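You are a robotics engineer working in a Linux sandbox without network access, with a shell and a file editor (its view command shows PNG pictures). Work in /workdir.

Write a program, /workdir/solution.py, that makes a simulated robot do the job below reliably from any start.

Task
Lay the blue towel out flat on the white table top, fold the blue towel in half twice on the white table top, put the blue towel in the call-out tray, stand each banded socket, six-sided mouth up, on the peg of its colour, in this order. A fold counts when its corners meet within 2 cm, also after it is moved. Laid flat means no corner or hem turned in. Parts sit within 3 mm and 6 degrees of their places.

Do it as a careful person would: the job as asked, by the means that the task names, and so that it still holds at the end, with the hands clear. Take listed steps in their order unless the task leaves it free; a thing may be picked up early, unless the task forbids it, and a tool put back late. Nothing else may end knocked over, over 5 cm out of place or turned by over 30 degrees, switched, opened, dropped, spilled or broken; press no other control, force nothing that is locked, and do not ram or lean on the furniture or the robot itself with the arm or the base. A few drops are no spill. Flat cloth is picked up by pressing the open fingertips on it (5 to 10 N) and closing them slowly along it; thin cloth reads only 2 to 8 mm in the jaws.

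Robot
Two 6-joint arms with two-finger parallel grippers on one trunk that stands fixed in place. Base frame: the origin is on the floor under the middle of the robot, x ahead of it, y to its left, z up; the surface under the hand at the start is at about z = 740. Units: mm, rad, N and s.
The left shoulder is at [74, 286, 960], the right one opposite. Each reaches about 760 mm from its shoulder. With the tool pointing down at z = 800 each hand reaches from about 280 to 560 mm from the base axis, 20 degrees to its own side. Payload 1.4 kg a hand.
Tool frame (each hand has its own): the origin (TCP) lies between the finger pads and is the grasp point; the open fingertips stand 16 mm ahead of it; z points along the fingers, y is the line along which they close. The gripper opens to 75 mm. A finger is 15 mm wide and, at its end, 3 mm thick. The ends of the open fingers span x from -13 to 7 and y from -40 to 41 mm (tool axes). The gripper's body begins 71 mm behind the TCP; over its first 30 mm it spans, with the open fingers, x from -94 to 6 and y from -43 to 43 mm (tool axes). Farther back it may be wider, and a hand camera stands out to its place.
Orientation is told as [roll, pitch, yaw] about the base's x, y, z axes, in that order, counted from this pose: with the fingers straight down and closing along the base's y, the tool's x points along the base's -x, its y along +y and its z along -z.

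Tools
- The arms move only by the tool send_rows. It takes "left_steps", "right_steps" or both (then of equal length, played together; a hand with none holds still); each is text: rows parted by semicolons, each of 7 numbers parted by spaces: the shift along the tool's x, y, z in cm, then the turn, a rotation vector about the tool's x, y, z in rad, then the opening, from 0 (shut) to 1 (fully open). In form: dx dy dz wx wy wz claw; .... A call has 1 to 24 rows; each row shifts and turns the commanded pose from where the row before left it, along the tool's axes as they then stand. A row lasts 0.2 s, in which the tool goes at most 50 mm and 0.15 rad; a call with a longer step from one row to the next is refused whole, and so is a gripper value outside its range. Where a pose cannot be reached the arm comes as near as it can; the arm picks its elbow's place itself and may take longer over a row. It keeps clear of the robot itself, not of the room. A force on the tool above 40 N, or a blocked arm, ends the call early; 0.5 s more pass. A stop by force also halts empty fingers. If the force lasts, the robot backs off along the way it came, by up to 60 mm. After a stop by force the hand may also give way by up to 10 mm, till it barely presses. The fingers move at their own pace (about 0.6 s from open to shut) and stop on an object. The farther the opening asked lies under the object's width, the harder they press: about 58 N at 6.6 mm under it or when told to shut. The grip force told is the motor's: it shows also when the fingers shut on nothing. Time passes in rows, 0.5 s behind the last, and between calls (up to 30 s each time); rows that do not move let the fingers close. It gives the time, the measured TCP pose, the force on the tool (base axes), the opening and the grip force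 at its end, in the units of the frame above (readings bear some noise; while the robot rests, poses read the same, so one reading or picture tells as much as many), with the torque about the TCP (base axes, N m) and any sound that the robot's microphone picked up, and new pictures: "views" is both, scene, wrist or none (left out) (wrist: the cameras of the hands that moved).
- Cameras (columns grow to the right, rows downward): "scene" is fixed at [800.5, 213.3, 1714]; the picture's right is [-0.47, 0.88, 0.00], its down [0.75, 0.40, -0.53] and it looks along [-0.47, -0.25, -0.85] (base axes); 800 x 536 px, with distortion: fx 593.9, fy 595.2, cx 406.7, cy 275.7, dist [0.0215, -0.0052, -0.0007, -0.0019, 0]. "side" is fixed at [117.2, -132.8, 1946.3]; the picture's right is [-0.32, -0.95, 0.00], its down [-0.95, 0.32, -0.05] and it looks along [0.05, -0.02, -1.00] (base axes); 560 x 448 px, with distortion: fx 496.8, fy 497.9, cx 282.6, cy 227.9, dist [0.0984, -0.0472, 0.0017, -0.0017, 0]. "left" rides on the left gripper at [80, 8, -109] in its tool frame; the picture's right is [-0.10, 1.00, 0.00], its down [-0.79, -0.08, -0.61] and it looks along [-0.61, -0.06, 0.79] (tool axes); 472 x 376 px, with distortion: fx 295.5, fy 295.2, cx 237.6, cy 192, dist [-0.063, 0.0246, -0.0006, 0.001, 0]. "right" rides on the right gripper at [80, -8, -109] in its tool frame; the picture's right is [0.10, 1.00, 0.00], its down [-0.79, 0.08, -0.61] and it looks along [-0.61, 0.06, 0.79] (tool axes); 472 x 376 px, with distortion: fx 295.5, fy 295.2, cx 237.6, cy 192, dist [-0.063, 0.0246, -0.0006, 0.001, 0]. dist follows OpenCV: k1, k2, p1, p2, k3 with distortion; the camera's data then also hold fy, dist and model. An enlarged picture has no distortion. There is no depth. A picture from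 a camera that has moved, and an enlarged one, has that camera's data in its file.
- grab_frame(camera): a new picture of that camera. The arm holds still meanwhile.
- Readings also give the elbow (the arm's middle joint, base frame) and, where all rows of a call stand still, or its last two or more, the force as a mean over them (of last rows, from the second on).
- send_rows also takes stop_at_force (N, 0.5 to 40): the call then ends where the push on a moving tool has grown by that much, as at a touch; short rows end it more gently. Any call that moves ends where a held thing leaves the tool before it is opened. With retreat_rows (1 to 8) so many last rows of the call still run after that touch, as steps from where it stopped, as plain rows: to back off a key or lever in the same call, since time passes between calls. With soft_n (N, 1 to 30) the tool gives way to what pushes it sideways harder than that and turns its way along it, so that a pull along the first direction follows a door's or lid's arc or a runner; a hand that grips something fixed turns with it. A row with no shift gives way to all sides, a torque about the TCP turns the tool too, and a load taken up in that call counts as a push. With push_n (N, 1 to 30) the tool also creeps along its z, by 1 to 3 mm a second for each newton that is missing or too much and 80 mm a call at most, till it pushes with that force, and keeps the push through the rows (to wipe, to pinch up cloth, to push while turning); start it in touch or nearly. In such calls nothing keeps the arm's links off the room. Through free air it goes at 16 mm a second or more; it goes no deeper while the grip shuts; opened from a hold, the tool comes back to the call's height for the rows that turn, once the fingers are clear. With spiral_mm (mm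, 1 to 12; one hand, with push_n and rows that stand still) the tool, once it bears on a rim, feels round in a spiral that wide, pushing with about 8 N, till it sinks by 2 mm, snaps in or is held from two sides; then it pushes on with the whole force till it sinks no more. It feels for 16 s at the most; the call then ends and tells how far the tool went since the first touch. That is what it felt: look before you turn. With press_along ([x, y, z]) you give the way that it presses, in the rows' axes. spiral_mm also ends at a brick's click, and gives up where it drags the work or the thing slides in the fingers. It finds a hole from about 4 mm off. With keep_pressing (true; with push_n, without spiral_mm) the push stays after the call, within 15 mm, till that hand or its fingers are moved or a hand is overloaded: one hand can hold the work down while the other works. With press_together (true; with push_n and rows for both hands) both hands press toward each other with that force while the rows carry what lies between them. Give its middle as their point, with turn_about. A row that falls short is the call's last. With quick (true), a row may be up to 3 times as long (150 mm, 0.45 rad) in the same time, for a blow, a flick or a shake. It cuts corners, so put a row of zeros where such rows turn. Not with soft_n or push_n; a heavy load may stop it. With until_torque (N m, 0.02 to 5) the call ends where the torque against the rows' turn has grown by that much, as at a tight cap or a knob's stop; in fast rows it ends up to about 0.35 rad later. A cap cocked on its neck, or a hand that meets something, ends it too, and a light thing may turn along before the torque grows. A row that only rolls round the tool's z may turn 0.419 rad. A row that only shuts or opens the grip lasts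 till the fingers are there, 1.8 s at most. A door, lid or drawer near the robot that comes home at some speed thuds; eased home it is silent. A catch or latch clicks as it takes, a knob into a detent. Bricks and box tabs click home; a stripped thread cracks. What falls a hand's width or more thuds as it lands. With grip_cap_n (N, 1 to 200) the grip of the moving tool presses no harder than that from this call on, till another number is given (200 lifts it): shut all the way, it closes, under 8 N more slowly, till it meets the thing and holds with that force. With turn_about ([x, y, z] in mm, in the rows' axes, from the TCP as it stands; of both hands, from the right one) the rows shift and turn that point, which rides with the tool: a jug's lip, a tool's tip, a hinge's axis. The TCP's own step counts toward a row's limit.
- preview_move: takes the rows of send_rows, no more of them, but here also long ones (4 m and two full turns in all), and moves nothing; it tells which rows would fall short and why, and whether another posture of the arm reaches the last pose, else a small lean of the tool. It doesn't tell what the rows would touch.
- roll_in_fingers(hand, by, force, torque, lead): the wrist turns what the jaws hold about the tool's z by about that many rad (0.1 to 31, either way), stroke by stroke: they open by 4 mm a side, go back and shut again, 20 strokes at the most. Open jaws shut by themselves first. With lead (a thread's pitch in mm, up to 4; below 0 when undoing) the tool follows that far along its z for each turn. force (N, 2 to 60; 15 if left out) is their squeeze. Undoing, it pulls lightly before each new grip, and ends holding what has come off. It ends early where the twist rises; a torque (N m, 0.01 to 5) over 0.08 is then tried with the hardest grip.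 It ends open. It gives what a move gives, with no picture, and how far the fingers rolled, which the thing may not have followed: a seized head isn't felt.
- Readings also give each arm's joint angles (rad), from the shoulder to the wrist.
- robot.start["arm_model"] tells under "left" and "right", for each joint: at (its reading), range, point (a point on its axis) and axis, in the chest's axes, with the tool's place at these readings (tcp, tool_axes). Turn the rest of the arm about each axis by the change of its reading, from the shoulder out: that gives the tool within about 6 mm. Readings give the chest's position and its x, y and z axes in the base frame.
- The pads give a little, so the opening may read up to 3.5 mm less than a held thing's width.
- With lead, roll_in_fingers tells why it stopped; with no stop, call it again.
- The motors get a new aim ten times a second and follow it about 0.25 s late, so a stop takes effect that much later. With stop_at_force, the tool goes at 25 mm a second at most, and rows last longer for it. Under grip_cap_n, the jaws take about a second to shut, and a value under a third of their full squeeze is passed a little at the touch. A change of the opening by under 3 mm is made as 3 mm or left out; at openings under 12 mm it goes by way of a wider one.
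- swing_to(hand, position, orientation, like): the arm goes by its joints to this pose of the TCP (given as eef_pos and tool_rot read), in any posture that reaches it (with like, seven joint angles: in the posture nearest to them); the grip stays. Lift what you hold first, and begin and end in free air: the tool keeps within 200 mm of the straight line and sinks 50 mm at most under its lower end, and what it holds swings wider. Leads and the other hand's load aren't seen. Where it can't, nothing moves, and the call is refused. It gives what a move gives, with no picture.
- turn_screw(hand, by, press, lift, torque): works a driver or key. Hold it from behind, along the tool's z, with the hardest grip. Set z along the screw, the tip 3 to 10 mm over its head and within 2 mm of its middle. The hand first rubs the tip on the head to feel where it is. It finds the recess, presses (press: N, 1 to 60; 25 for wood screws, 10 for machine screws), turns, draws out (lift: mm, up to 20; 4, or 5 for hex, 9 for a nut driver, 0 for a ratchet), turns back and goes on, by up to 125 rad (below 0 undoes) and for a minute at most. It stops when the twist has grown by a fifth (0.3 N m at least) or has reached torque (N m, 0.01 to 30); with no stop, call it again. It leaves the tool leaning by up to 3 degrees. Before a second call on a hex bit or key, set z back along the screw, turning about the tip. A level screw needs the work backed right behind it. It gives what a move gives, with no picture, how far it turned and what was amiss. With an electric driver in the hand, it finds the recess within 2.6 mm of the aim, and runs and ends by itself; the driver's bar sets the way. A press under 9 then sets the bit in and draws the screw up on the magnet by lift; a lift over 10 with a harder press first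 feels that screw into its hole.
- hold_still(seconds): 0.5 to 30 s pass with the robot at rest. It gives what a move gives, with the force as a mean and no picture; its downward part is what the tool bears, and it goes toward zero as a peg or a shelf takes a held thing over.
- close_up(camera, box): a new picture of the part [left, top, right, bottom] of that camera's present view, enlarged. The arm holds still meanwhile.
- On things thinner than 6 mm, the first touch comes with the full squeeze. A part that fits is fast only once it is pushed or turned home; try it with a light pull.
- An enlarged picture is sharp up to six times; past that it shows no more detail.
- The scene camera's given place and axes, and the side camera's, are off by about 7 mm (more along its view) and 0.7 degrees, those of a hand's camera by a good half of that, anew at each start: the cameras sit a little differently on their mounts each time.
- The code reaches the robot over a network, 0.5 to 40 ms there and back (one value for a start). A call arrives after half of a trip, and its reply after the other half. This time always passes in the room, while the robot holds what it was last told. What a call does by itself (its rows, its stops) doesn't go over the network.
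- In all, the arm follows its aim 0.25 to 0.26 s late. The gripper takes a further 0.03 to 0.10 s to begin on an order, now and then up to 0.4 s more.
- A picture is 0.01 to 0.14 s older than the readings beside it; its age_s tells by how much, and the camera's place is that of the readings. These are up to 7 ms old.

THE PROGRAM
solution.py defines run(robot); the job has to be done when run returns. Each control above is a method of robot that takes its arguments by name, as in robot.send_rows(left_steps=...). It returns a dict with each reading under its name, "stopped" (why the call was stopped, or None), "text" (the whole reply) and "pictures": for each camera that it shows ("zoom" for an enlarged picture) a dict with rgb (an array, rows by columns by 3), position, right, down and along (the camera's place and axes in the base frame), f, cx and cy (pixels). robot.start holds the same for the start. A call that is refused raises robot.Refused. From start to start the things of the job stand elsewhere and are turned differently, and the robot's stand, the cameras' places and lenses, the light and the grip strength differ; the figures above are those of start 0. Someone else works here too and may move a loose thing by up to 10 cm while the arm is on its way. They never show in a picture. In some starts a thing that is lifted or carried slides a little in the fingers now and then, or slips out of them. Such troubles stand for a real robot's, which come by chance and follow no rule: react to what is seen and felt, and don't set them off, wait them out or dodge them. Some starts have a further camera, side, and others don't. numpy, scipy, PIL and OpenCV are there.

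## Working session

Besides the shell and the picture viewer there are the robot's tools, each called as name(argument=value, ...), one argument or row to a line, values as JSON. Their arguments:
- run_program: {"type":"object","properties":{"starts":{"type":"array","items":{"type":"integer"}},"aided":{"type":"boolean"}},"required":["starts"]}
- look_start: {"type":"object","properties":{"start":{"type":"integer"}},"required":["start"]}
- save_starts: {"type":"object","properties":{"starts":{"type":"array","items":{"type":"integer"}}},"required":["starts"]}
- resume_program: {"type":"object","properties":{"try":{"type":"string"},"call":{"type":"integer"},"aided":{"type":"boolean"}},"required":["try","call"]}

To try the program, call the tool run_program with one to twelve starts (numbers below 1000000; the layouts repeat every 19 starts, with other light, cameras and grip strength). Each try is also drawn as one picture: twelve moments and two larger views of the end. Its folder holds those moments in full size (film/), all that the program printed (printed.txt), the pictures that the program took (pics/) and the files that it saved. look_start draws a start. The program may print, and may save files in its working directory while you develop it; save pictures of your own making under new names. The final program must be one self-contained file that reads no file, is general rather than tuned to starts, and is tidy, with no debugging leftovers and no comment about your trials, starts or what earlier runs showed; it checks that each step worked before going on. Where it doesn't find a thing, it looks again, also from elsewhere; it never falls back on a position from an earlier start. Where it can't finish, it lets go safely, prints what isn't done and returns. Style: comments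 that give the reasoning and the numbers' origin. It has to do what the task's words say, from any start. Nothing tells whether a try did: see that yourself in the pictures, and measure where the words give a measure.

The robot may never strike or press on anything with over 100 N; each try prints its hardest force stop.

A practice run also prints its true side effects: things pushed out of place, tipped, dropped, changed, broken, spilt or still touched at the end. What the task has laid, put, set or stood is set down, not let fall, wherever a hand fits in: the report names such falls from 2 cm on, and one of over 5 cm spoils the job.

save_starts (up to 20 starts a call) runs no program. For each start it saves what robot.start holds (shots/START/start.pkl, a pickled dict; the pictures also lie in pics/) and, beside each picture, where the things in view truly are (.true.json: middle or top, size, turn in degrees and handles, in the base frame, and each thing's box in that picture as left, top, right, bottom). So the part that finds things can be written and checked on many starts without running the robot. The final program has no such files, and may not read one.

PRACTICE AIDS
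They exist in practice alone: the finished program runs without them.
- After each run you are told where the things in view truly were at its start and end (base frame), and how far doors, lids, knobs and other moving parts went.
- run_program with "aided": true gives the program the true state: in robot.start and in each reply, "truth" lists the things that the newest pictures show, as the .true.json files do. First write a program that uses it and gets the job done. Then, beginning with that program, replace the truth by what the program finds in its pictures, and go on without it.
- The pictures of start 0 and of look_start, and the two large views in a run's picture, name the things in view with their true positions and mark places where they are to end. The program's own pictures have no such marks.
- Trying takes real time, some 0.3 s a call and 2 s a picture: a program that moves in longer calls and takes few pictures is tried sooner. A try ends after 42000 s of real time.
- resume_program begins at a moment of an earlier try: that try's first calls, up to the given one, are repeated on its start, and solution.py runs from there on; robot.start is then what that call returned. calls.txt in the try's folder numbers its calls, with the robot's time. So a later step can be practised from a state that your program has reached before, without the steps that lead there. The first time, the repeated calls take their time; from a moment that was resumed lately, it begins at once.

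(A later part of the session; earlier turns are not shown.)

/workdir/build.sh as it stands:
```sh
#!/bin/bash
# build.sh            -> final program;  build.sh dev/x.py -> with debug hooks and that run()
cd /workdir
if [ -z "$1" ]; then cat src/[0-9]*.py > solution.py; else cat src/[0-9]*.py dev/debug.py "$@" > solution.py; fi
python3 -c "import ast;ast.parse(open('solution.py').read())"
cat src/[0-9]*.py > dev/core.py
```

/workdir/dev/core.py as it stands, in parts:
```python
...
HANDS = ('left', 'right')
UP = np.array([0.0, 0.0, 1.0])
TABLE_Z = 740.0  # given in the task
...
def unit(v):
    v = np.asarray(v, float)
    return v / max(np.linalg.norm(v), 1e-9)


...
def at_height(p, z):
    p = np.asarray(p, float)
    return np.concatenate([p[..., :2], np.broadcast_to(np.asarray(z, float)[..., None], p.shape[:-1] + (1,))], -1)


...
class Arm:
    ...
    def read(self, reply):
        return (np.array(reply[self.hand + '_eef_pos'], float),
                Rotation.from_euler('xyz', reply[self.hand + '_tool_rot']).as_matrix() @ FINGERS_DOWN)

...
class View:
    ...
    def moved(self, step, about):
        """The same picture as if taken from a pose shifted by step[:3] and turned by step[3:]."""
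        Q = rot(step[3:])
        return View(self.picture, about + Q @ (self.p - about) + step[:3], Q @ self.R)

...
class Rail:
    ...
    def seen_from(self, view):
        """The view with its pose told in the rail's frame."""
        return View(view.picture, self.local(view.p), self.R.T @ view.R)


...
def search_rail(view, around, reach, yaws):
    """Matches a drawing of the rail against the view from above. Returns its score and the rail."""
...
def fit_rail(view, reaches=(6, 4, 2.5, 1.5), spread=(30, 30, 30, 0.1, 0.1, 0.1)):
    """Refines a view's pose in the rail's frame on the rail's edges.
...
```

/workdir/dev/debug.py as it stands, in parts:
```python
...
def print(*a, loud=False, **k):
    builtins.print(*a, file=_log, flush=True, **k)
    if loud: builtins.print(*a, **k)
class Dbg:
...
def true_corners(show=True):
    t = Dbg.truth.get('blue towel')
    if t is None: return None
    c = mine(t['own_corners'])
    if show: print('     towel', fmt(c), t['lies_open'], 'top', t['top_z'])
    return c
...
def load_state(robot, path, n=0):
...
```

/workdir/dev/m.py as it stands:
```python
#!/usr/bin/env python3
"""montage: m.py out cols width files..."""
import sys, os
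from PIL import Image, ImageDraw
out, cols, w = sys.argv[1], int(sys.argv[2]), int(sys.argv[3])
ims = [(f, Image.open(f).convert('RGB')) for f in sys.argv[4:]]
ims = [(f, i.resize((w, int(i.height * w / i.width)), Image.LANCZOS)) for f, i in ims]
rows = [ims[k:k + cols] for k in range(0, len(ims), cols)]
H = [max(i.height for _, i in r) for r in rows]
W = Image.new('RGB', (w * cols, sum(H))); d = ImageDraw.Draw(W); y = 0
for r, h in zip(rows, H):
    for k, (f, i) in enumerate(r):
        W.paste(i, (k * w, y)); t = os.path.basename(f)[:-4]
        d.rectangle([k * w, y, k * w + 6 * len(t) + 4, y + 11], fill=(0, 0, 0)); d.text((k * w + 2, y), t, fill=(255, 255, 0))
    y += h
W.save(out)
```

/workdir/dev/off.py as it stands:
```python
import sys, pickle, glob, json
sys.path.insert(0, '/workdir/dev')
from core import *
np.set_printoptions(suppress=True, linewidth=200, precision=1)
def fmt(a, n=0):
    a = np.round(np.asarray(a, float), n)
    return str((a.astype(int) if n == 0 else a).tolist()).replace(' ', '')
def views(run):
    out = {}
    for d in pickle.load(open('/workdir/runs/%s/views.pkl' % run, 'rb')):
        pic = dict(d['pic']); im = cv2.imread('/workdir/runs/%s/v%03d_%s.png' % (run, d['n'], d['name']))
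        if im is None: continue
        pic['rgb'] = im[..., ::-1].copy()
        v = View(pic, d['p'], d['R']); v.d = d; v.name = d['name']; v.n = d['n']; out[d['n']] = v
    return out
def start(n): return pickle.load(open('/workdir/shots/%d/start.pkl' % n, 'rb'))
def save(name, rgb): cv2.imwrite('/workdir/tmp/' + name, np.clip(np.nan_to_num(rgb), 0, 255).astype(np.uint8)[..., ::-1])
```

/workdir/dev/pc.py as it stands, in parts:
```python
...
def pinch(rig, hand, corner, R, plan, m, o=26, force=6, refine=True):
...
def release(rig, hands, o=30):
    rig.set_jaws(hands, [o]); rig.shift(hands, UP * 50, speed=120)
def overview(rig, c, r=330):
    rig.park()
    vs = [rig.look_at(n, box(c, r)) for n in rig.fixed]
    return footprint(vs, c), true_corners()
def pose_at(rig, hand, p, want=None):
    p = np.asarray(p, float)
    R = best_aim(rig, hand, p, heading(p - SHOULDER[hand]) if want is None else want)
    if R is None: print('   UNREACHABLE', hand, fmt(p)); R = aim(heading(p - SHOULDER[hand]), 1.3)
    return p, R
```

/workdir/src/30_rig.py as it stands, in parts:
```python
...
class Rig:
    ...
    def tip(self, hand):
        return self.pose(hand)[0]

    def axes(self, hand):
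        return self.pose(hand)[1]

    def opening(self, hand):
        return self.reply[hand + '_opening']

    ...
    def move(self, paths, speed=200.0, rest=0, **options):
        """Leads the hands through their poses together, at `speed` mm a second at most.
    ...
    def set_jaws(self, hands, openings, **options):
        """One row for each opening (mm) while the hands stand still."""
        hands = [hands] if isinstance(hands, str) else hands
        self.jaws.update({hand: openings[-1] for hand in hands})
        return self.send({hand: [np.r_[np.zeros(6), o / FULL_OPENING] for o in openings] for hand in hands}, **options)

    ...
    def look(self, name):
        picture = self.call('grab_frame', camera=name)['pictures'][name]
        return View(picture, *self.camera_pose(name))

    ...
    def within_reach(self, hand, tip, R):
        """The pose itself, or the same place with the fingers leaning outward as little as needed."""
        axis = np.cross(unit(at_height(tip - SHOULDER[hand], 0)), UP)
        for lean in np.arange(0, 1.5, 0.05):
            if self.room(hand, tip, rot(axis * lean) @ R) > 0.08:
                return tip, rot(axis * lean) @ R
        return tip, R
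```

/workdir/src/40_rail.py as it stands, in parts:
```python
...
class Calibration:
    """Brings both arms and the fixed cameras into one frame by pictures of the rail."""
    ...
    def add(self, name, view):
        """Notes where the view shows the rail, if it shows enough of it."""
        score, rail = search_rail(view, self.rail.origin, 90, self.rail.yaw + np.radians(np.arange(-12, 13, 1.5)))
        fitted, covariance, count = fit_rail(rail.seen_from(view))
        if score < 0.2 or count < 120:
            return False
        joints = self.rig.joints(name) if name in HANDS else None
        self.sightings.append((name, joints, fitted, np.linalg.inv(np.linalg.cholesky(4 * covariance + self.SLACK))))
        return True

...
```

```bash
cd /workdir; cat runs/010_start15/log.txt | cut -c1-200; echo; cat runs/010_start11/log.txt; ls runs/010_start11
```

```text
calibrated at 29
     towel [[459,213,743],[408,138,741],[333,-46,742],[313,132,741]] 0.21 top 815.0
     towel [[459,213,743],[408,138,741],[333,-46,742],[313,132,741]] 0.21 top 815.0
  #32 t57 r21 r [314,-16,756] F[0,0,1] o26.5 g0 
  #33 t59 r6 r [314,-16,740] F[0,0,1] o25.5 g0 
  #35 t62 r6 r [313,-17,736] F[2,2,10] o0.0 g41 
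  #36 t63 r2 r [314,-16,755] F[1,1,-3] o0.0 g41 
  #37 t65 r7 r [296,-36,812] F[0,0,1] o75.0 g0 
   refine [313,-18,742] [302,-22,742]
  #39 t66 r3 r [302,-21,749] F[1,-1,0] o26.0 g0 
  #40 t68 r6 r [302,-21,736] F[1,0,6] o26.0 g0 
  #42 t70 r6 r [302,-21,736] F[2,1,9] o0.0 g40 
  #43 t71 r2 r [301,-21,756] F[0,-2,-2] o0.0 g40 stopped in row 2 (right hand): the held thing left the tool; the commanded pose is now the measured one
  #44 t73 r7 r [296,-35,809] F[0,0,1] o75.0 g0 
   refine [313,-18,742] [299,-28,742]
  #46 t74 r3 r [299,-28,750] F[0,-1,1] o26.5 g0 
  #47 t76 r6 r [299,-28,736] F[-1,-1,6] o26.2 g0 
  #49 t78 r6 r [297,-27,736] F[-2,-1,8] o0.0 g41 
  #50 t79 r2 r [298,-26,756] F[3,2,-2] o0.0 g41 
  #51 t83 r17 r [397,58,1262] F[0,-1,-1] o0.0 g41 
     towel [[457,213,744],[408,139,741],[317,-45,742],[314,133,741]] 0.21 top 812.0
  #52 t88 r22 r [385,-398,747] F[-5,1,1] o0.0 g41 
  #53 t90 r1 r [386,-398,747] F[1,0,0] o29.9 g0 
  #54 t91 r3 r [384,-398,798] F[1,0,-2] o29.9 g0 
  #55 t93 r10 r [160,-551,951] F[2,-5,1] o74.8 g0 
     towel [[457,213,744],[408,139,741],[317,-45,742],[314,133,741]] 0.21 top 812.0
laid at 57
  #58 t97 r17 l [411,190,812] F[-2,-1,1] o75.0 g0 
   refine [434,182,742] [440,190,742]
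  #60 t98 r3 l [439,189,747] F[-6,1,2] o25.5 g0 
  #61 t100 r6 l [439,189,738] F[-1,1,8] o25.5 g0 
  #63 t103 r6 l [438,188,738] F[-2,-1,8] o2.5 g53 
  #64 t104 r2 l [439,190,756] F[0,0,-1] o2.5 g53 
  #65 t108 r21 r [278,-31,814] F[0,0,1] o74.8 g0 
   refine [292,-13,742] [284,-20,742]
  #67 t109 r3 r [283,-21,747] F[-3,-4,2] o26.5 g0 
  #68 t111 r6 r [283,-21,736] F[0,-1,9] o26.5 g0 
  #70 t113 r6 r [283,-21,736] F[0,1,9] o1.8 g53 
  #71 t114 r2 r [282,-22,756] F[3,3,-2] o1.8 g53 
  #72 t118 r14 l [460,118,1039] F[-4,2,-4] o2.3 g53 | r [461,-125,1041] F[-6,-2,-5] o1.8 g53 
     towel [[481,114,1034],[410,113,796],[483,-131,999],[483,-125,903]] 0.2 top 1077.0
  #73 t118 r12 r [461,-126,1042] F[-3,-2,-1] o1.8 g53 stopped in row 2 (right hand): the force on the tool changed by as much as was asked; the commanded pose now l
   span 244.2 [-0.6,0.3,-0.8] [-2.7,-1.8,-1.1] 2.3 1.8
     towel [[482,114,1035],[418,112,797],[484,-133,1000],[487,-130,904]] 0.2 top 1077.0
  #75 t120 r4 l [519,120,1039] F[-4,2,-3] o2.3 g53 | r [520,-119,1037] F[-4,-2,-4] o1.8 g53 
  #76 t124 r18 l [253,120,744] F[1,-1,1] o2.3 g53 | r [254,-114,744] F[1,1,0] o1.8 g53 
     towel [[278,124,741],[356,168,741],[293,-133,742],[306,-154,741]] 0.38 top 790.0
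  #77 t125 r1 l [252,121,743] F[-1,2,0] o30.4 g0 | r [253,-114,744] F[-1,-1,1] o29.9 g0 
  #78 t126 r3 l [252,121,793] F[1,-1,-4] o30.4 g0 | r [253,-114,793] F[0,0,-2] o29.9 g0 
  #79 t131 r20 l [160,554,945] F[-2,-5,-2] o75.0 g0 | r [160,-553,947] F[-1,3,-2] o75.0 g0 
     towel [[282,120,742],[357,168,741],[298,-132,743],[302,-154,741]] 0.39 top 789.0
diag at 81
[(1, 2), (0, 3)]
  #82 t135 r17 l [333,173,814] F[0,0,0] o75.0 g0 
   refine [357,164,742] [356,168,742]
  #84 t136 r3 l [356,166,749] F[-3,0,1] o26.5 g0 
  #85 t138 r6 l [357,166,738] F[-2,0,7] o26.5 g0 
  #87 t140 r6 l [356,167,738] F[-2,-1,9] o1.6 g53 
  #88 t141 r2 l [356,167,758] F[2,-1,-2] o1.4 g53 
  #89 t146 r19 r [274,-133,816] F[-1,-2,1] o75.0 g0 
   refine [294,-120,742] [294,-128,742]
  #91 t147 r3 r [291,-127,748] F[-1,-1,2] o26.2 g0 
  #92 t148 r6 r [292,-127,739] F[-2,0,9] o26.2 g0 
  #94 t155 r6 r [290,-128,740] F[2,1,9] o6.2 g14 
  #95 t157 r2 r [291,-127,760] F[0,0,-2] o1.8 g53 
  #96 t160 r14 l [457,120,1060] F[-3,2,-3] o1.4 g53 | r [459,-160,1062] F[-3,-1,-3] o1.8 g53 
     towel [[432,117,895],[494,155,1021],[460,-153,1044],[455,-132,867]] 0.18 top 1095.0
  #97 t161 r13 r [459,-163,1062] F[-2,-1,-2] o1.8 g53 stopped in row 3 (right hand): the force on the tool changed by as much as was asked; the commanded pose now l
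   span 282.8 [2.3,-1.6,0.9] [-1.9,-0.9,-2.3] 1.4 1.8
     towel [[437,118,893],[490,159,1022],[462,-158,1042],[458,-138,866]] 0.17 top 1094.0
  #99 t163 r4 l [518,120,1060] F[0,0,0] o1.4 g53 | r [519,-156,1060] F[-8,-3,-5] o1.8 g53 
  #100 t167 r19 l [254,119,744] F[2,1,2] o1.4 g53 | r [254,-155,745] F[1,-1,9] o1.8 g53 
     towel [[372,149,741],[287,117,742],[264,-165,741],[398,-158,741]] 0.42 top 791.0
  #101 t169 r1 l [253,120,744] F[1,-1,-1] o30.4 g0 | r [255,-156,746] F[1,0,0] o29.9 g0 
  #102 t170 r3 l [253,119,793] F[0,0,-1] o30.4 g0 | r [253,-156,792] F[2,0,-3] o29.9 g0 
  #103 t175 r20 l [158,552,951] F[-2,-3,-2] o75.0 g0 | r [161,-552,949] F[-2,5,-3] o75.0 g0 
     towel [[375,152,741],[294,122,742],[277,-199,741],[398,-158,741]] 0.44 top 786.0
flat at 105

calls.txt
film
film.png
log.txt
pics
printed.txt
solution.py
v002_scene.png
v003_scene.png
v004_side.png
v006_left.png
v008_left.png
v010_left.png
v012_left.png
v014_left.png
v018_right.png
v020_right.png
v022_right.png
v024_right.png
v026_right.png
v028_right.png
views.pkl
```

```bash
cd /workdir && ls runs/010_start15/v0[3-9]* runs/010_start15/v1*; python3 dev/m.py tmp/a.png 5 380 $(ls runs/010_start15/v0[3-9]*.png runs/010_start15/v1*.png | head -25)
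```

```text
runs/010_start15/v030_scene.png
runs/010_start15/v031_side.png
runs/010_start15/v034_right.png
runs/010_start15/v038_right.png
runs/010_start15/v041_right.png
runs/010_start15/v045_right.png
runs/010_start15/v048_right.png
runs/010_start15/v056_scene.png
runs/010_start15/v057_side.png
runs/010_start15/v059_left.png
runs/010_start15/v062_left.png
runs/010_start15/v066_right.png
runs/010_start15/v069_right.png
runs/010_start15/v074_scene.png
runs/010_start15/v080_scene.png
runs/010_start15/v081_side.png
runs/010_start15/v083_left.png
runs/010_start15/v086_left.png
runs/010_start15/v090_right.png
runs/010_start15/v093_right.png
runs/010_start15/v098_scene.png
runs/010_start15/v104_scene.png
runs/010_start15/v105_side.png
```

View /workdir/tmp/a.png

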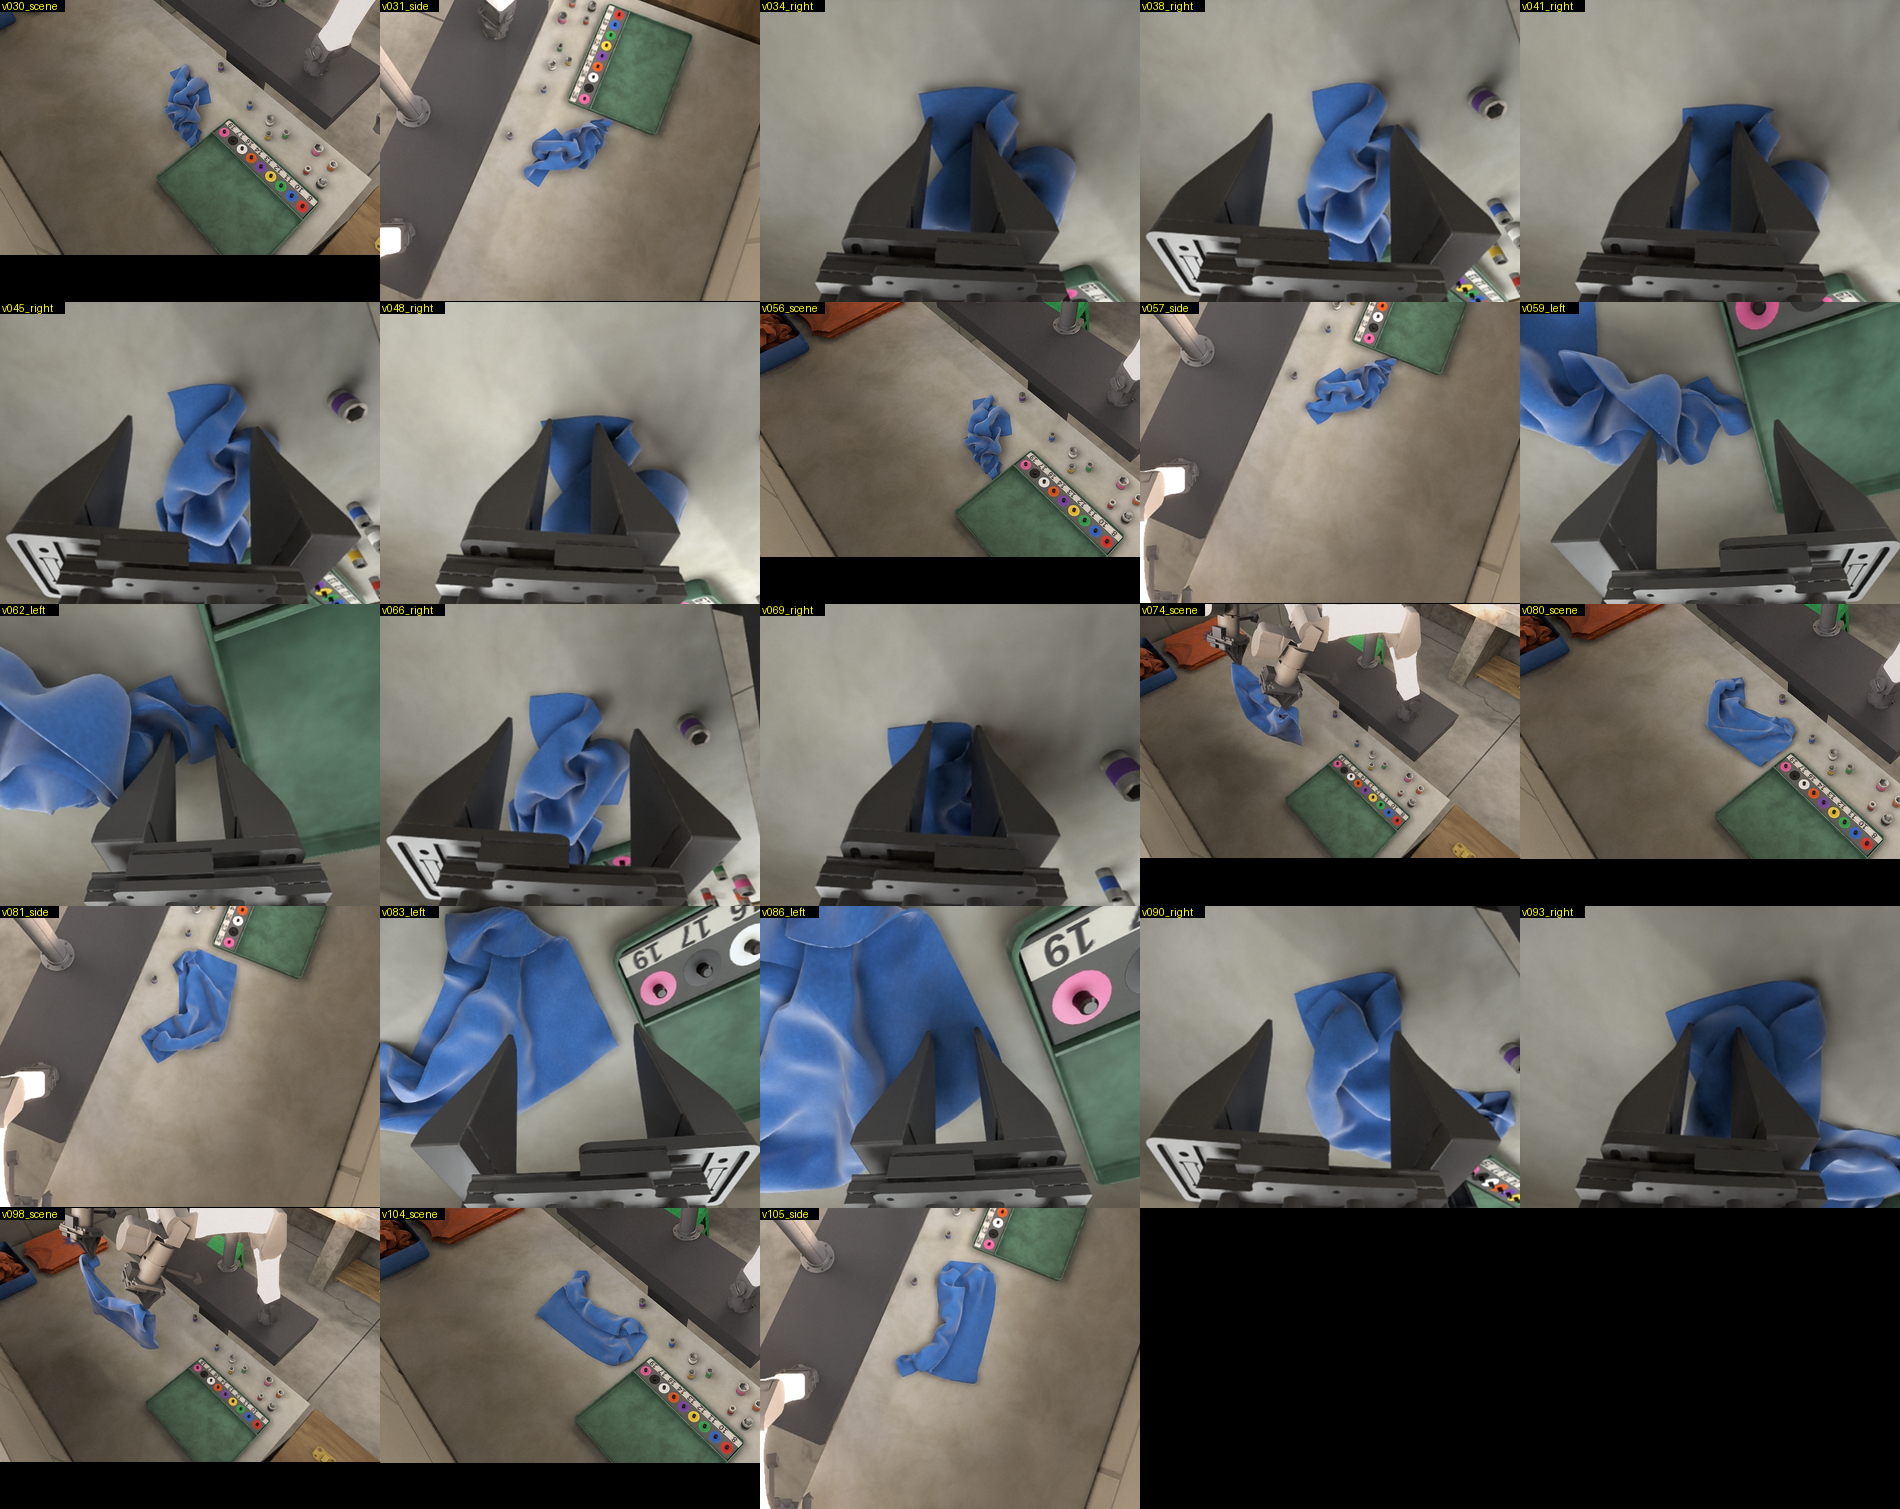

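```bash
cd /workdir
python3 dev/m.py tmp/a.png 4 460 runs/010_start11/v0{18,20,22,24}_right.png runs/010_start18/v0{18,20,22,24}_right.png
cat > dev/t6.py <<'EOF'
from off import *
for run in ('010_start11','010_start18','010_start15'):
    V=views(run)
    sc,rail=search_rail(V[2],[450,0,0],700,np.radians(np.arange(-180,180,5)))
    _,rail=search_rail(V[2],rail.origin,30,rail.yaw+np.radians(np.arange(-4,5)))
    print(run,fmt(rail.origin),np.degrees(rail.yaw))
    for n,v in V.items():
        if v.name in HANDS and n<30:
            score,r=search_rail(v,rail.origin,90,rail.yaw+np.radians(np.arange(-12,13,1.5)))
            s2,r2=search_rail(v,rail.origin,250,rail.yaw+np.radians(np.arange(-21,22,3)))
            print(n,v.name,fmt(v.p),'score %.2f'%score,fmt(r.origin-rail.origin),'%.0f'%np.degrees(r.yaw-rail.yaw),fit_rail(r.seen_from(v))[2],'| %.2f'%s2,fmt(r2.origin-rail.origin),fit_rail(r2.seen_from(v))[2])
EOF
cd dev; python3 t6.py
```

```text
010_start11 [356,374,754] 0.0
6 left [225,342,1000] score 0.60 [-6,6,0] 0 274 | 0.58 [-7,5,0] 274
8 left [289,280,1040] score 0.63 [3,6,0] 0 220 | 0.63 [2,8,0] 220
10 left [285,426,1024] score 0.71 [0,6,0] 0 261 | 0.71 [-1,5,0] 261
12 left [212,345,1063] score 0.57 [3,6,0] 0 266 | 0.56 [5,8,0] 266
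14 left [203,196,1015] score 0.74 [3,6,0] 0 254 | 0.74 [5,8,0] 252
18 right [244,125,953] score 0.46 [21,78,0] 0 101 | 0.46 [20,77,0] 103
20 right [360,93,936] score 0.50 [0,75,0] 0 114 | 0.50 [-1,74,0] 111
22 right [289,102,938] score 0.38 [12,90,0] 0 84 | 0.38 [14,92,0] 85
24 right [210,44,916] score 0.22 [33,-66,0] -3 64 | 0.28 [44,191,0] 79
26 right [199,127,992] score 0.51 [30,69,0] 0 143 | 0.51 [32,71,0] 122
28 right [415,-23,925] score 0.31 [-42,78,0] -3 127 | 0.31 [-40,77,0] 133
010_start18 [359,386,754] 0.0
6 left [231,350,998] score 0.42 [-15,-18,0] 2 274 | 0.42 [-13,-19,0] 274
8 left [298,286,1041] score 0.44 [6,-3,0] 0 222 | 0.43 [8,-1,0] 222
10 left [293,423,1022] score 0.58 [6,-3,0] 0 272 | 0.58 [8,-4,0] 272
12 left [226,345,1062] score 0.50 [9,0,0] 0 275 | 0.49 [11,-1,0] 275
14 left [225,195,1014] score 0.58 [9,-3,0] 0 265 | 0.58 [8,-1,0] 265
18 right [249,114,970] score 0.25 [-12,87,0] 0 79 | 0.31 [-10,149,0] 89
20 right [367,70,953] score 0.23 [-27,90,0] 0 82 | 0.33 [-31,173,0] 78
22 right [297,106,942] score 0.53 [-30,27,0] 0 152 | 0.54 [-31,29,0] 112
24 right [217,52,916] score 0.16 [-3,-66,0] -2 63 | 0.29 [8,233,0] 93
26 right [207,137,992] score 0.13 [15,-30,0] -6 54 | 0.17 [41,248,0] 76
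28 right [418,-24,921] score 0.15 [-27,-78,0] 3 62 | 0.26 [-43,209,0] 103
010_start15 [356,365,754] 0.0
6 left [226,337,1000] score 0.65 [-6,9,0] 2 275 | 0.66 [-7,8,0] 275
8 left [289,284,1036] score 0.64 [6,15,0] 0 239 | 0.65 [5,14,0] 239
10 left [293,423,1021] score 0.59 [3,15,0] -2 249 | 0.61 [5,14,0] 249
12 left [216,348,1062] score 0.77 [6,15,0] 0 275 | 0.72 [8,17,0] 275
14 left [206,200,1012] score 0.76 [3,15,0] 0 264 | 0.79 [2,14,0] 263
18 right [246,132,952] score 0.63 [0,33,0] -2 259 | 0.63 [-1,32,0] 259
20 right [359,92,938] score 0.63 [0,9,0] 0 256 | 0.62 [-1,11,0] 256
22 right [292,99,940] score 0.71 [6,15,0] 0 260 | 0.73 [5,14,0] 261
24 right [215,42,921] score 0.68 [3,9,0] 0 236 | 0.69 [2,11,0] 238
26 right [202,124,995] score 0.72 [0,9,0] 0 267 | 0.71 [-1,8,0] 267
28 right [370,51,953] score 0.70 [3,15,0] 0 268 | 0.72 [2,14,0] 268
```

View /workdir/tmp/a.png

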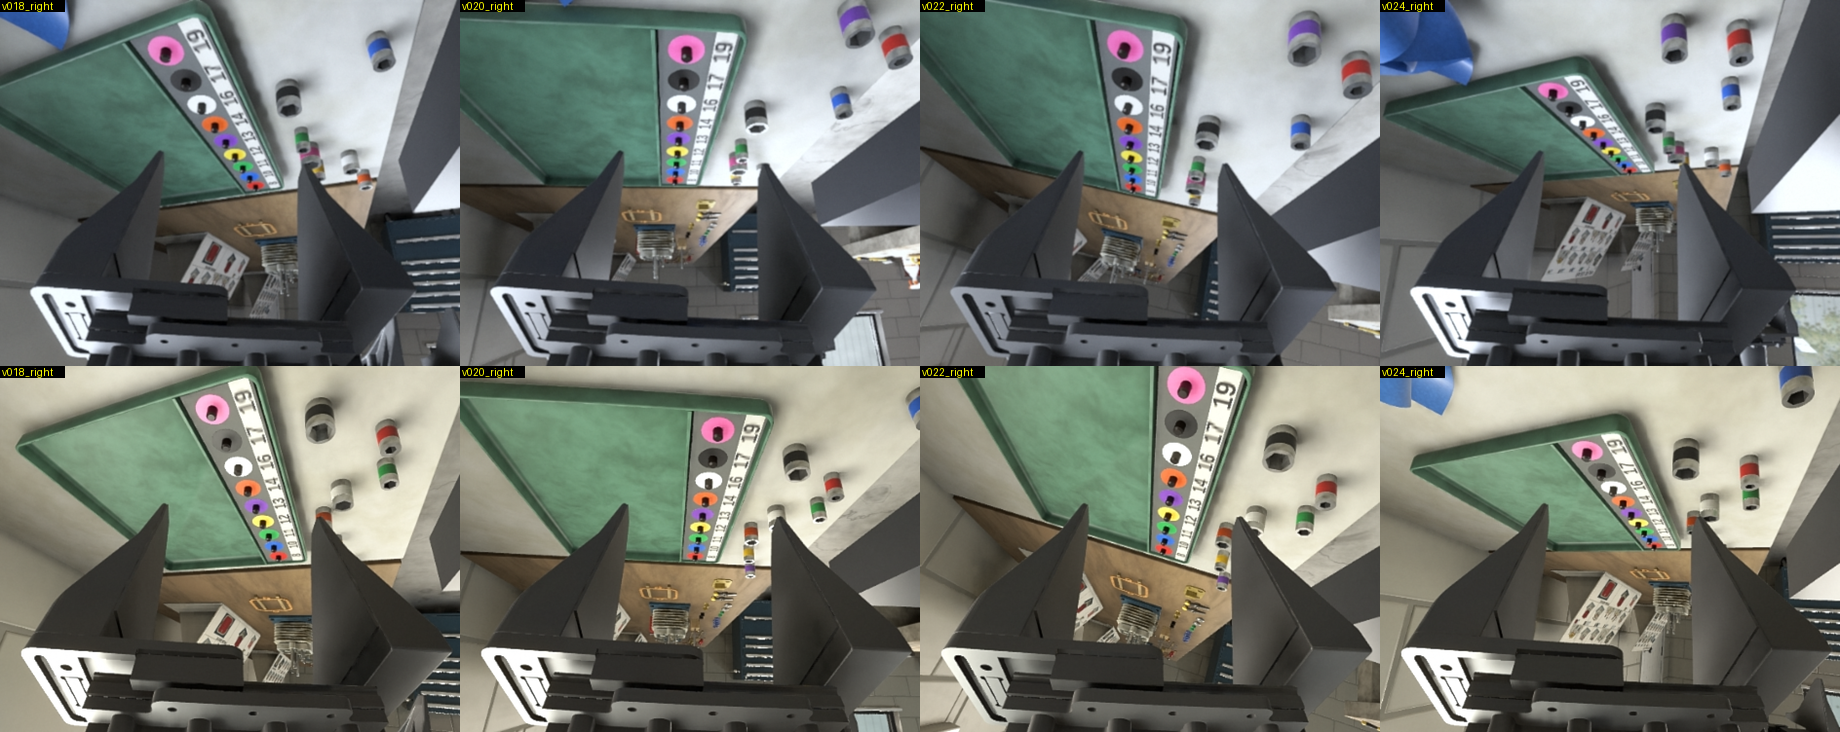

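```bash
cd /workdir && python3 - <<'EOF'
p='/workdir/src/40_rail.py'; s=open(p).read()
old=s[s.index('''        score, rail = search_rail(view, self.rail.origin, 90'''):s.index('''        if score < 0.2 or count < 120''')]
new='''        # In a flat view, the wrist's error of up to 8 degrees stretches the rail, so tilts are tried too.
        across = unit(np.cross(self.rail.origin - view.p, UP))
        tilts = np.arange(-0.15, 0.16, 0.025) if name in HANDS else [0.0]
        tried = [view.moved(np.r_[0, 0, 0, across * tilt], view.p) for tilt in tilts]
        yaws = self.rail.yaw + np.radians(np.arange(-12, 13, 3))
        (score, rail), tilted = max(((search_rail(t, self.rail.origin, 54, yaws), t) for t in tried), key=lambda found: found[0][0])
        fitted, covariance, count = fit_rail(rail.seen_from(tilted), spread=(30, 30, 30, 0.15, 0.15, 0.15))
'''
s=s.replace(old,new).replace("count < 120:","count < 150:")
open(p,'w').write(s)
EOF
./build.sh dev/pc.py dev/p8.py
cat > dev/t6.py <<'EOF'
from off import *
import time
class R0: 
    fixed={}
    def joints(s,n): return None
for run in ('010_start11','010_start18','010_start15','009_start7'):
    V=views(run)
    sc,rail=search_rail(V[2],[450,0,0],700,np.radians(np.arange(-180,180,5)))
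    _,rail=search_rail(V[2],rail.origin,30,rail.yaw+np.radians(np.arange(-4,5)))
    cal=Calibration(R0()); cal.rail=rail; out=[]
    t=time.time()
    for n,v in V.items():
        if 2<n<30:
            ok=cal.add(v.name,v); out.append('%s%d:%s'%(v.name[0],n,fit_rail(cal.sightings[-1][2])[2] if ok else '-'))
    print(run,*out,'%.1fs'%(time.time()-t))
EOF
cd dev; python3 t6.py
```

```text
010_start11 s3:302 s4:303 l6:274 l8:220 l10:261 l12:266 l14:252 r18:274 r20:263 r22:262 r24:220 r26:273 r28:195 11.4s
010_start18 s3:303 s4:303 l6:274 l8:222 l10:272 l12:275 l14:265 r18:271 r20:271 r22:274 r24:248 r26:- r28:224 11.1s
010_start15 s3:303 s4:303 l6:275 l8:239 l10:249 l12:275 l14:264 r18:261 r20:255 r22:260 r24:234 r26:267 r28:267 10.8s
009_start7 s3:303 s4:303 l6:271 l8:226 l10:244 l12:226 l14:251 l16:275 l18:260 r21:230 r23:248 r25:255 r27:218 r29:265 11.5s
```

```bash
cd /workdir && cat >> dev/pc.py <<'EOF'
def gap(rig): return float(np.linalg.norm(rig.tip('right') - rig.tip('left')))
def stretch(rig, hand='right', force=2.5):
    other = 'left' if hand == 'right' else 'right'
    for k in range(8):
        d = unit(rig.tip(hand) - rig.tip(other)); g0 = gap(rig)
        r = rig.set_jaws(hand, [0] * 15, push_n=force, press_along=[float(v) for v in rig.axes(hand).T @ d])
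        print('   span %.1f' % gap(rig), fmt(r['left_force'], 1), fmt(r['right_force'], 1), rig.opening('left'), rig.opening('right'))
        if gap(rig) - g0 < 15 or min(rig.opening(h) for h in HANDS) < 0.5: break
EOF
cat > dev/p9.py <<'EOF'
def lay(rig, x0, x1, yl, z, look=True):
    def poses(x, z, span): return {'left': pose_at(rig, 'left', [x, yl, z], 0), 'right': pose_at(rig, 'right', [x, yl - span, z], 0)}
    span = gap(rig) - 10
    rig.move({h: [rig.within_reach(h, at_height(rig.tip(h), 900), rig.axes(h)), p] for h, p in poses(x0, z, span).items()}, speed=160, rest=1)
    true_corners(); stretch(rig); true_corners(); rig.look('scene')
    span = gap(rig) - 4
    b, c = poses(x1 + 10 * np.sign(x0 - x1), TABLE_Z + 20, span), poses(x1, TABLE_Z + 4, span)
    rig.move({h: [b[h], c[h]] for h in HANDS}, speed=120)
    true_corners(); release(rig, HANDS)
def run(robot):
    rig, cal, s = load_state(robot, '/workdir/runs/010_start15/state.pkl', 105)
    C = np.array([390, -50, 740.])
    for it, (x0, x1) in enumerate(((260, 560), (560, 260))):
        (plan, m), c = overview(rig, C)
        if it == 0: pair = (0, 3)
        else: pair = sorted(np.argsort(c[:, 0])[:2], key=lambda i: -c[i][1])
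        for h, i in zip(HANDS, pair):
            for k in range(3):
                if pinch(rig, h, c[i], pose_at(rig, h, c[i], 0)[1], plan, m, force=8): break
        lay(rig, x0, x1, 70, 1080)
    overview(rig, C); print('done', Dbg.n)
EOF
./build.sh dev/pc.py dev/p9.py
```

```text
(no output)
```

resume_program(
  try="010_start15",
  call=105,
  aided=true,
)

```text
start 15: the program ran to its end; ended at 289 s after 76 calls; force stops 0; side effects: none; picture: runs/011_start15/film.png
truly, at the start (base frame, mm): blue towel middle [383.0, 101.0, 765.0], its own corners [[455.0, 214.0, 743.0], [404.0, 139.0, 741.0], [330.0, -45.0, 742.0], [309.0, 132.0, 741.0]], 21% lying open; white table top top [500.0, -170.0, 740.0], turned 90.0 degrees; call-out tray top [479.0, 380.0, 744.0], turned -90.0 degrees; red banded socket middle [272.0, 468.0, 755.0], turned -108.0 degrees; blue banded socket middle [237.0, 223.0, 755.0], turned 94.0 degrees; green banded socket middle [232.0, 360.0, 755.0], turned -119.0 degrees; yellow banded socket middle [271.0, 330.0, 755.0], turned 13.0 degrees; purple banded socket middle [200.0, 59.0, 755.0], turned 52.0 degrees; orange banded socket middle [213.0, 506.0, 755.0], turned -102.0 degrees; white banded socket middle [231.0, 300.0, 755.0], turned 97.0 degrees; black banded socket middle [272.0, 516.0, 755.0], turned -73.0 degrees; pink banded socket middle [204.0, 450.0, 755.0], turned -109.0 degrees; call-out tray middle [445.0, 380.0, 754.0], turned -90.0 degrees
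truly, at the end (base frame, mm): blue towel middle [452.0, 53.0, 755.0], its own corners [[576.0, 79.0, 741.0], [479.0, 16.0, 741.0], [453.0, 86.0, 741.0], [275.0, 71.0, 741.0]], 35% lying open; white table top top [500.0, -170.0, 740.0], turned 90.0 degrees; call-out tray top [479.0, 380.0, 744.0], turned -90.0 degrees; red banded socket middle [272.0, 468.0, 755.0], turned -108.0 degrees; blue banded socket middle [237.0, 223.0, 755.0], turned 94.0 degrees; green banded socket middle [232.0, 360.0, 755.0], turned -119.0 degrees; yellow banded socket middle [271.0, 330.0, 755.0], turned 13.0 degrees; purple banded socket middle [200.0, 59.0, 755.0], turned 52.0 degrees; orange banded socket middle [213.0, 506.0, 755.0], turned -102.0 degrees; white banded socket middle [231.0, 300.0, 755.0], turned 97.0 degrees; black banded socket middle [272.0, 516.0, 755.0], turned -73.0 degrees; pink banded socket middle [204.0, 450.0, 755.0], turned -109.0 degrees; guide plate middle [276.0, 725.0, 748.0], turned -90.0 degrees; folded orange t-shirt middle [371.0, -739.0, 769.0], turned -89.0 degrees; rocker arm middle [254.0, 803.0, 745.0], turned -90.0 degrees; folded orange t-shirt middle [388.0, -734.0, 749.0], turned -91.0 degrees
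```

```bash
cd /workdir; cat runs/011_start15/log.txt | cut -c1-170; python3 dev/m.py tmp/a.png 5 380 $(ls runs/011_start15/v1*.png | head -25)
```

```text
     towel [[375,152,741],[294,122,742],[277,-199,741],[398,-158,741]] 0.44 top 786.0
  #108 t179 r16 l [350,150,810] F[-2,1,1] o75.0 g0 
   refine [374,150,742] [374,152,742]
  #110 t180 r3 l [375,153,750] F[-3,1,2] o26.5 g0 
  #111 t182 r6 l [375,153,737] F[-2,0,13] o26.5 g0 
  #113 t184 r6 l [374,154,737] F[1,0,10] o2.3 g53 
  #114 t185 r2 l [375,153,756] F[5,-2,-3] o2.3 g53 
  #115 t189 r17 r [375,-133,810] F[-4,-2,0] o75.0 g0 
   refine [399,-131,742] [397,-138,742]
  #117 t190 r3 r [396,-137,750] F[-6,-2,1] o26.5 g0 
  #118 t192 r6 r [396,-136,736] F[-1,-1,9] o25.8 g0 
  #120 t194 r6 r [396,-136,735] F[-3,-2,11] o0.0 g41 
  #121 t195 r2 r [396,-136,753] F[1,-1,-2] o0.0 g41 
  #122 t197 r7 r [374,-131,811] F[1,1,0] o75.0 g0 
   refine [399,-131,742] [398,-134,742]
  #124 t198 r3 r [399,-135,750] F[-5,-1,2] o26.2 g0 
  #125 t200 r6 r [398,-135,736] F[-1,0,10] o26.2 g0 
  #127 t202 r6 r [398,-134,735] F[-1,-1,11] o0.0 g42 
  #128 t203 r2 r [398,-134,755] F[2,1,-2] o0.0 g40 
  #129 t205 r7 r [373,-132,811] F[-5,-2,0] o74.8 g0 
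   refine [399,-131,742] [398,-133,742]
  #131 t206 r3 r [400,-133,749] F[-5,-2,2] o26.2 g0 
  #132 t208 r6 r [400,-132,736] F[-2,-1,10] o26.2 g0 
  #134 t210 r6 r [399,-131,735] F[5,2,12] o0.0 g41 
  #135 t210 r2 r [399,-131,754] F[0,0,-2] o0.0 g40 stopped in row 2 (right hand): the held thing left the tool; the commanded pose is now the measured one
  #136 t214 r14 l [259,70,1080] F[0,0,-2] o2.3 g53 | r [259,-205,1076] F[1,-1,3] o0.0 g41 
     towel [[269,66,1082],[183,83,893],[328,-57,741],[304,121,745]] 0.15 top 1116.0
  #137 t218 r15 r [257,-239,1075] F[0,2,1] o0.0 g41 
   span 309.9 [0.2,0.3,-0.9] [0.2,1.7,1.3] 2.3 0.0
     towel [[269,66,1083],[188,106,889],[328,-57,741],[307,121,745]] 0.15 top 1116.0
  #139 t222 r20 l [560,71,744] F[-11,4,1] o2.3 g53 | r [560,-234,745] F[4,2,0] o0.0 g41 
     towel [[574,67,744],[392,88,742],[334,-78,741],[337,114,741]] 0.27 top 788.0
  #140 t224 r1 l [559,72,743] F[-2,0,-1] o30.4 g0 | r [560,-234,744] F[1,0,0] o29.9 g0 
  #141 t225 r3 l [554,74,788] F[-2,0,1] o30.4 g0 | r [560,-233,796] F[-9,-2,0] o29.9 g0 
  #142 t229 r18 l [156,549,949] F[0,-1,-1] o75.0 g0 | r [159,-552,948] F[1,-2,0] o75.0 g0 
     towel [[598,69,741],[392,88,742],[334,-78,741],[337,114,741]] 0.3 top 788.0
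  #145 t233 r17 l [316,106,812] F[-3,3,0] o75.0 g0 
   refine [338,106,742] [337,108,742]
  #147 t234 r3 l [336,110,750] F[-4,1,2] o26.0 g0 
  #148 t236 r6 l [336,110,738] F[0,1,12] o26.0 g0 
  #150 t238 r6 l [332,109,738] F[0,-1,10] o1.6 g53 
  #151 t239 r2 l [335,109,757] F[0,1,-2] o1.6 g53 
  #152 t243 r19 r [292,-53,813] F[0,0,2] o75.0 g0 
   refine [320,-54,742] [308,-48,742]
  #154 t244 r3 r [307,-49,748] F[-3,-2,2] o26.5 g0 
  #155 t246 r6 r [307,-48,737] F[-2,-2,8] o25.5 g0 
  #157 t248 r6 r [306,-45,736] F[0,-2,11] o0.0 g41 
  #158 t249 r2 r [307,-48,755] F[3,2,-4] o0.0 g40 
  #159 t251 r7 r [294,-55,812] F[0,0,1] o75.0 g0 
   refine [320,-54,742] [312,-48,742]
  #161 t252 r3 r [311,-48,750] F[1,-1,0] o25.5 g0 
  #162 t254 r6 r [310,-47,737] F[-1,-2,10] o25.5 g0 
  #164 t256 r6 r [310,-44,736] F[2,3,12] o0.0 g41 
  #165 t256 r2 r [310,-47,754] F[1,0,-2] o0.0 g41 stopped in row 2 (right hand): the held thing left the tool; the commanded pose is now the measured one
  #166 t258 r7 r [295,-54,810] F[0,0,1] o75.0 g0 
   refine [320,-54,742] [312,-48,742]
  #168 t260 r3 r [311,-48,751] F[-3,-2,1] o26.5 g0 
  #169 t262 r6 r [311,-47,737] F[-1,-2,9] o26.2 g0 
  #171 t264 r6 r [310,-42,736] F[1,1,11] o0.0 g34 
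  #172 t265 r2 r [310,-46,755] F[-2,-3,-1] o0.0 g34 
  #173 t269 r16 l [560,69,1079] F[-8,4,-6] o1.6 g53 | r [559,-74,1084] F[-5,-3,-4] o0.0 g34 
     towel [[599,83,762],[487,15,742],[551,53,836],[566,97,1087]] 0.17 top 1108.0
  #174 t273 r15 r [557,-121,1081] F[4,2,2] o0.0 g34 
   span 189.8 [0.8,-0.4,0.0] [4.2,2.0,2.4] 1.6 0.0
     towel [[589,75,761],[487,15,742],[549,52,835],[567,97,1086]] 0.16 top 1108.0
  #176 t278 r24 l [262,70,744] F[0,0,1] o1.4 g53 | r [262,-117,742] F[2,2,-1] o0.0 g34 
     towel [[579,77,741],[482,15,741],[455,85,741],[279,72,741]] 0.35 top 786.0
  #177 t284 r1 l [262,70,743] F[0,1,0] o30.4 g0 | r [263,-116,742] F[0,1,0] o29.9 g0 
  #178 t285 r3 l [261,71,794] F[0,0,-3] o30.4 g0 | r [262,-117,791] F[2,1,-2] o29.9 g0 
  #179 t289 r18 l [160,553,948] F[-2,-4,-2] o74.5 g0 | r [158,-553,949] F[1,0,0] o74.8 g0 
     towel [[579,77,741],[482,15,741],[456,85,741],[278,71,741]] 0.35 top 786.0
done 181
```

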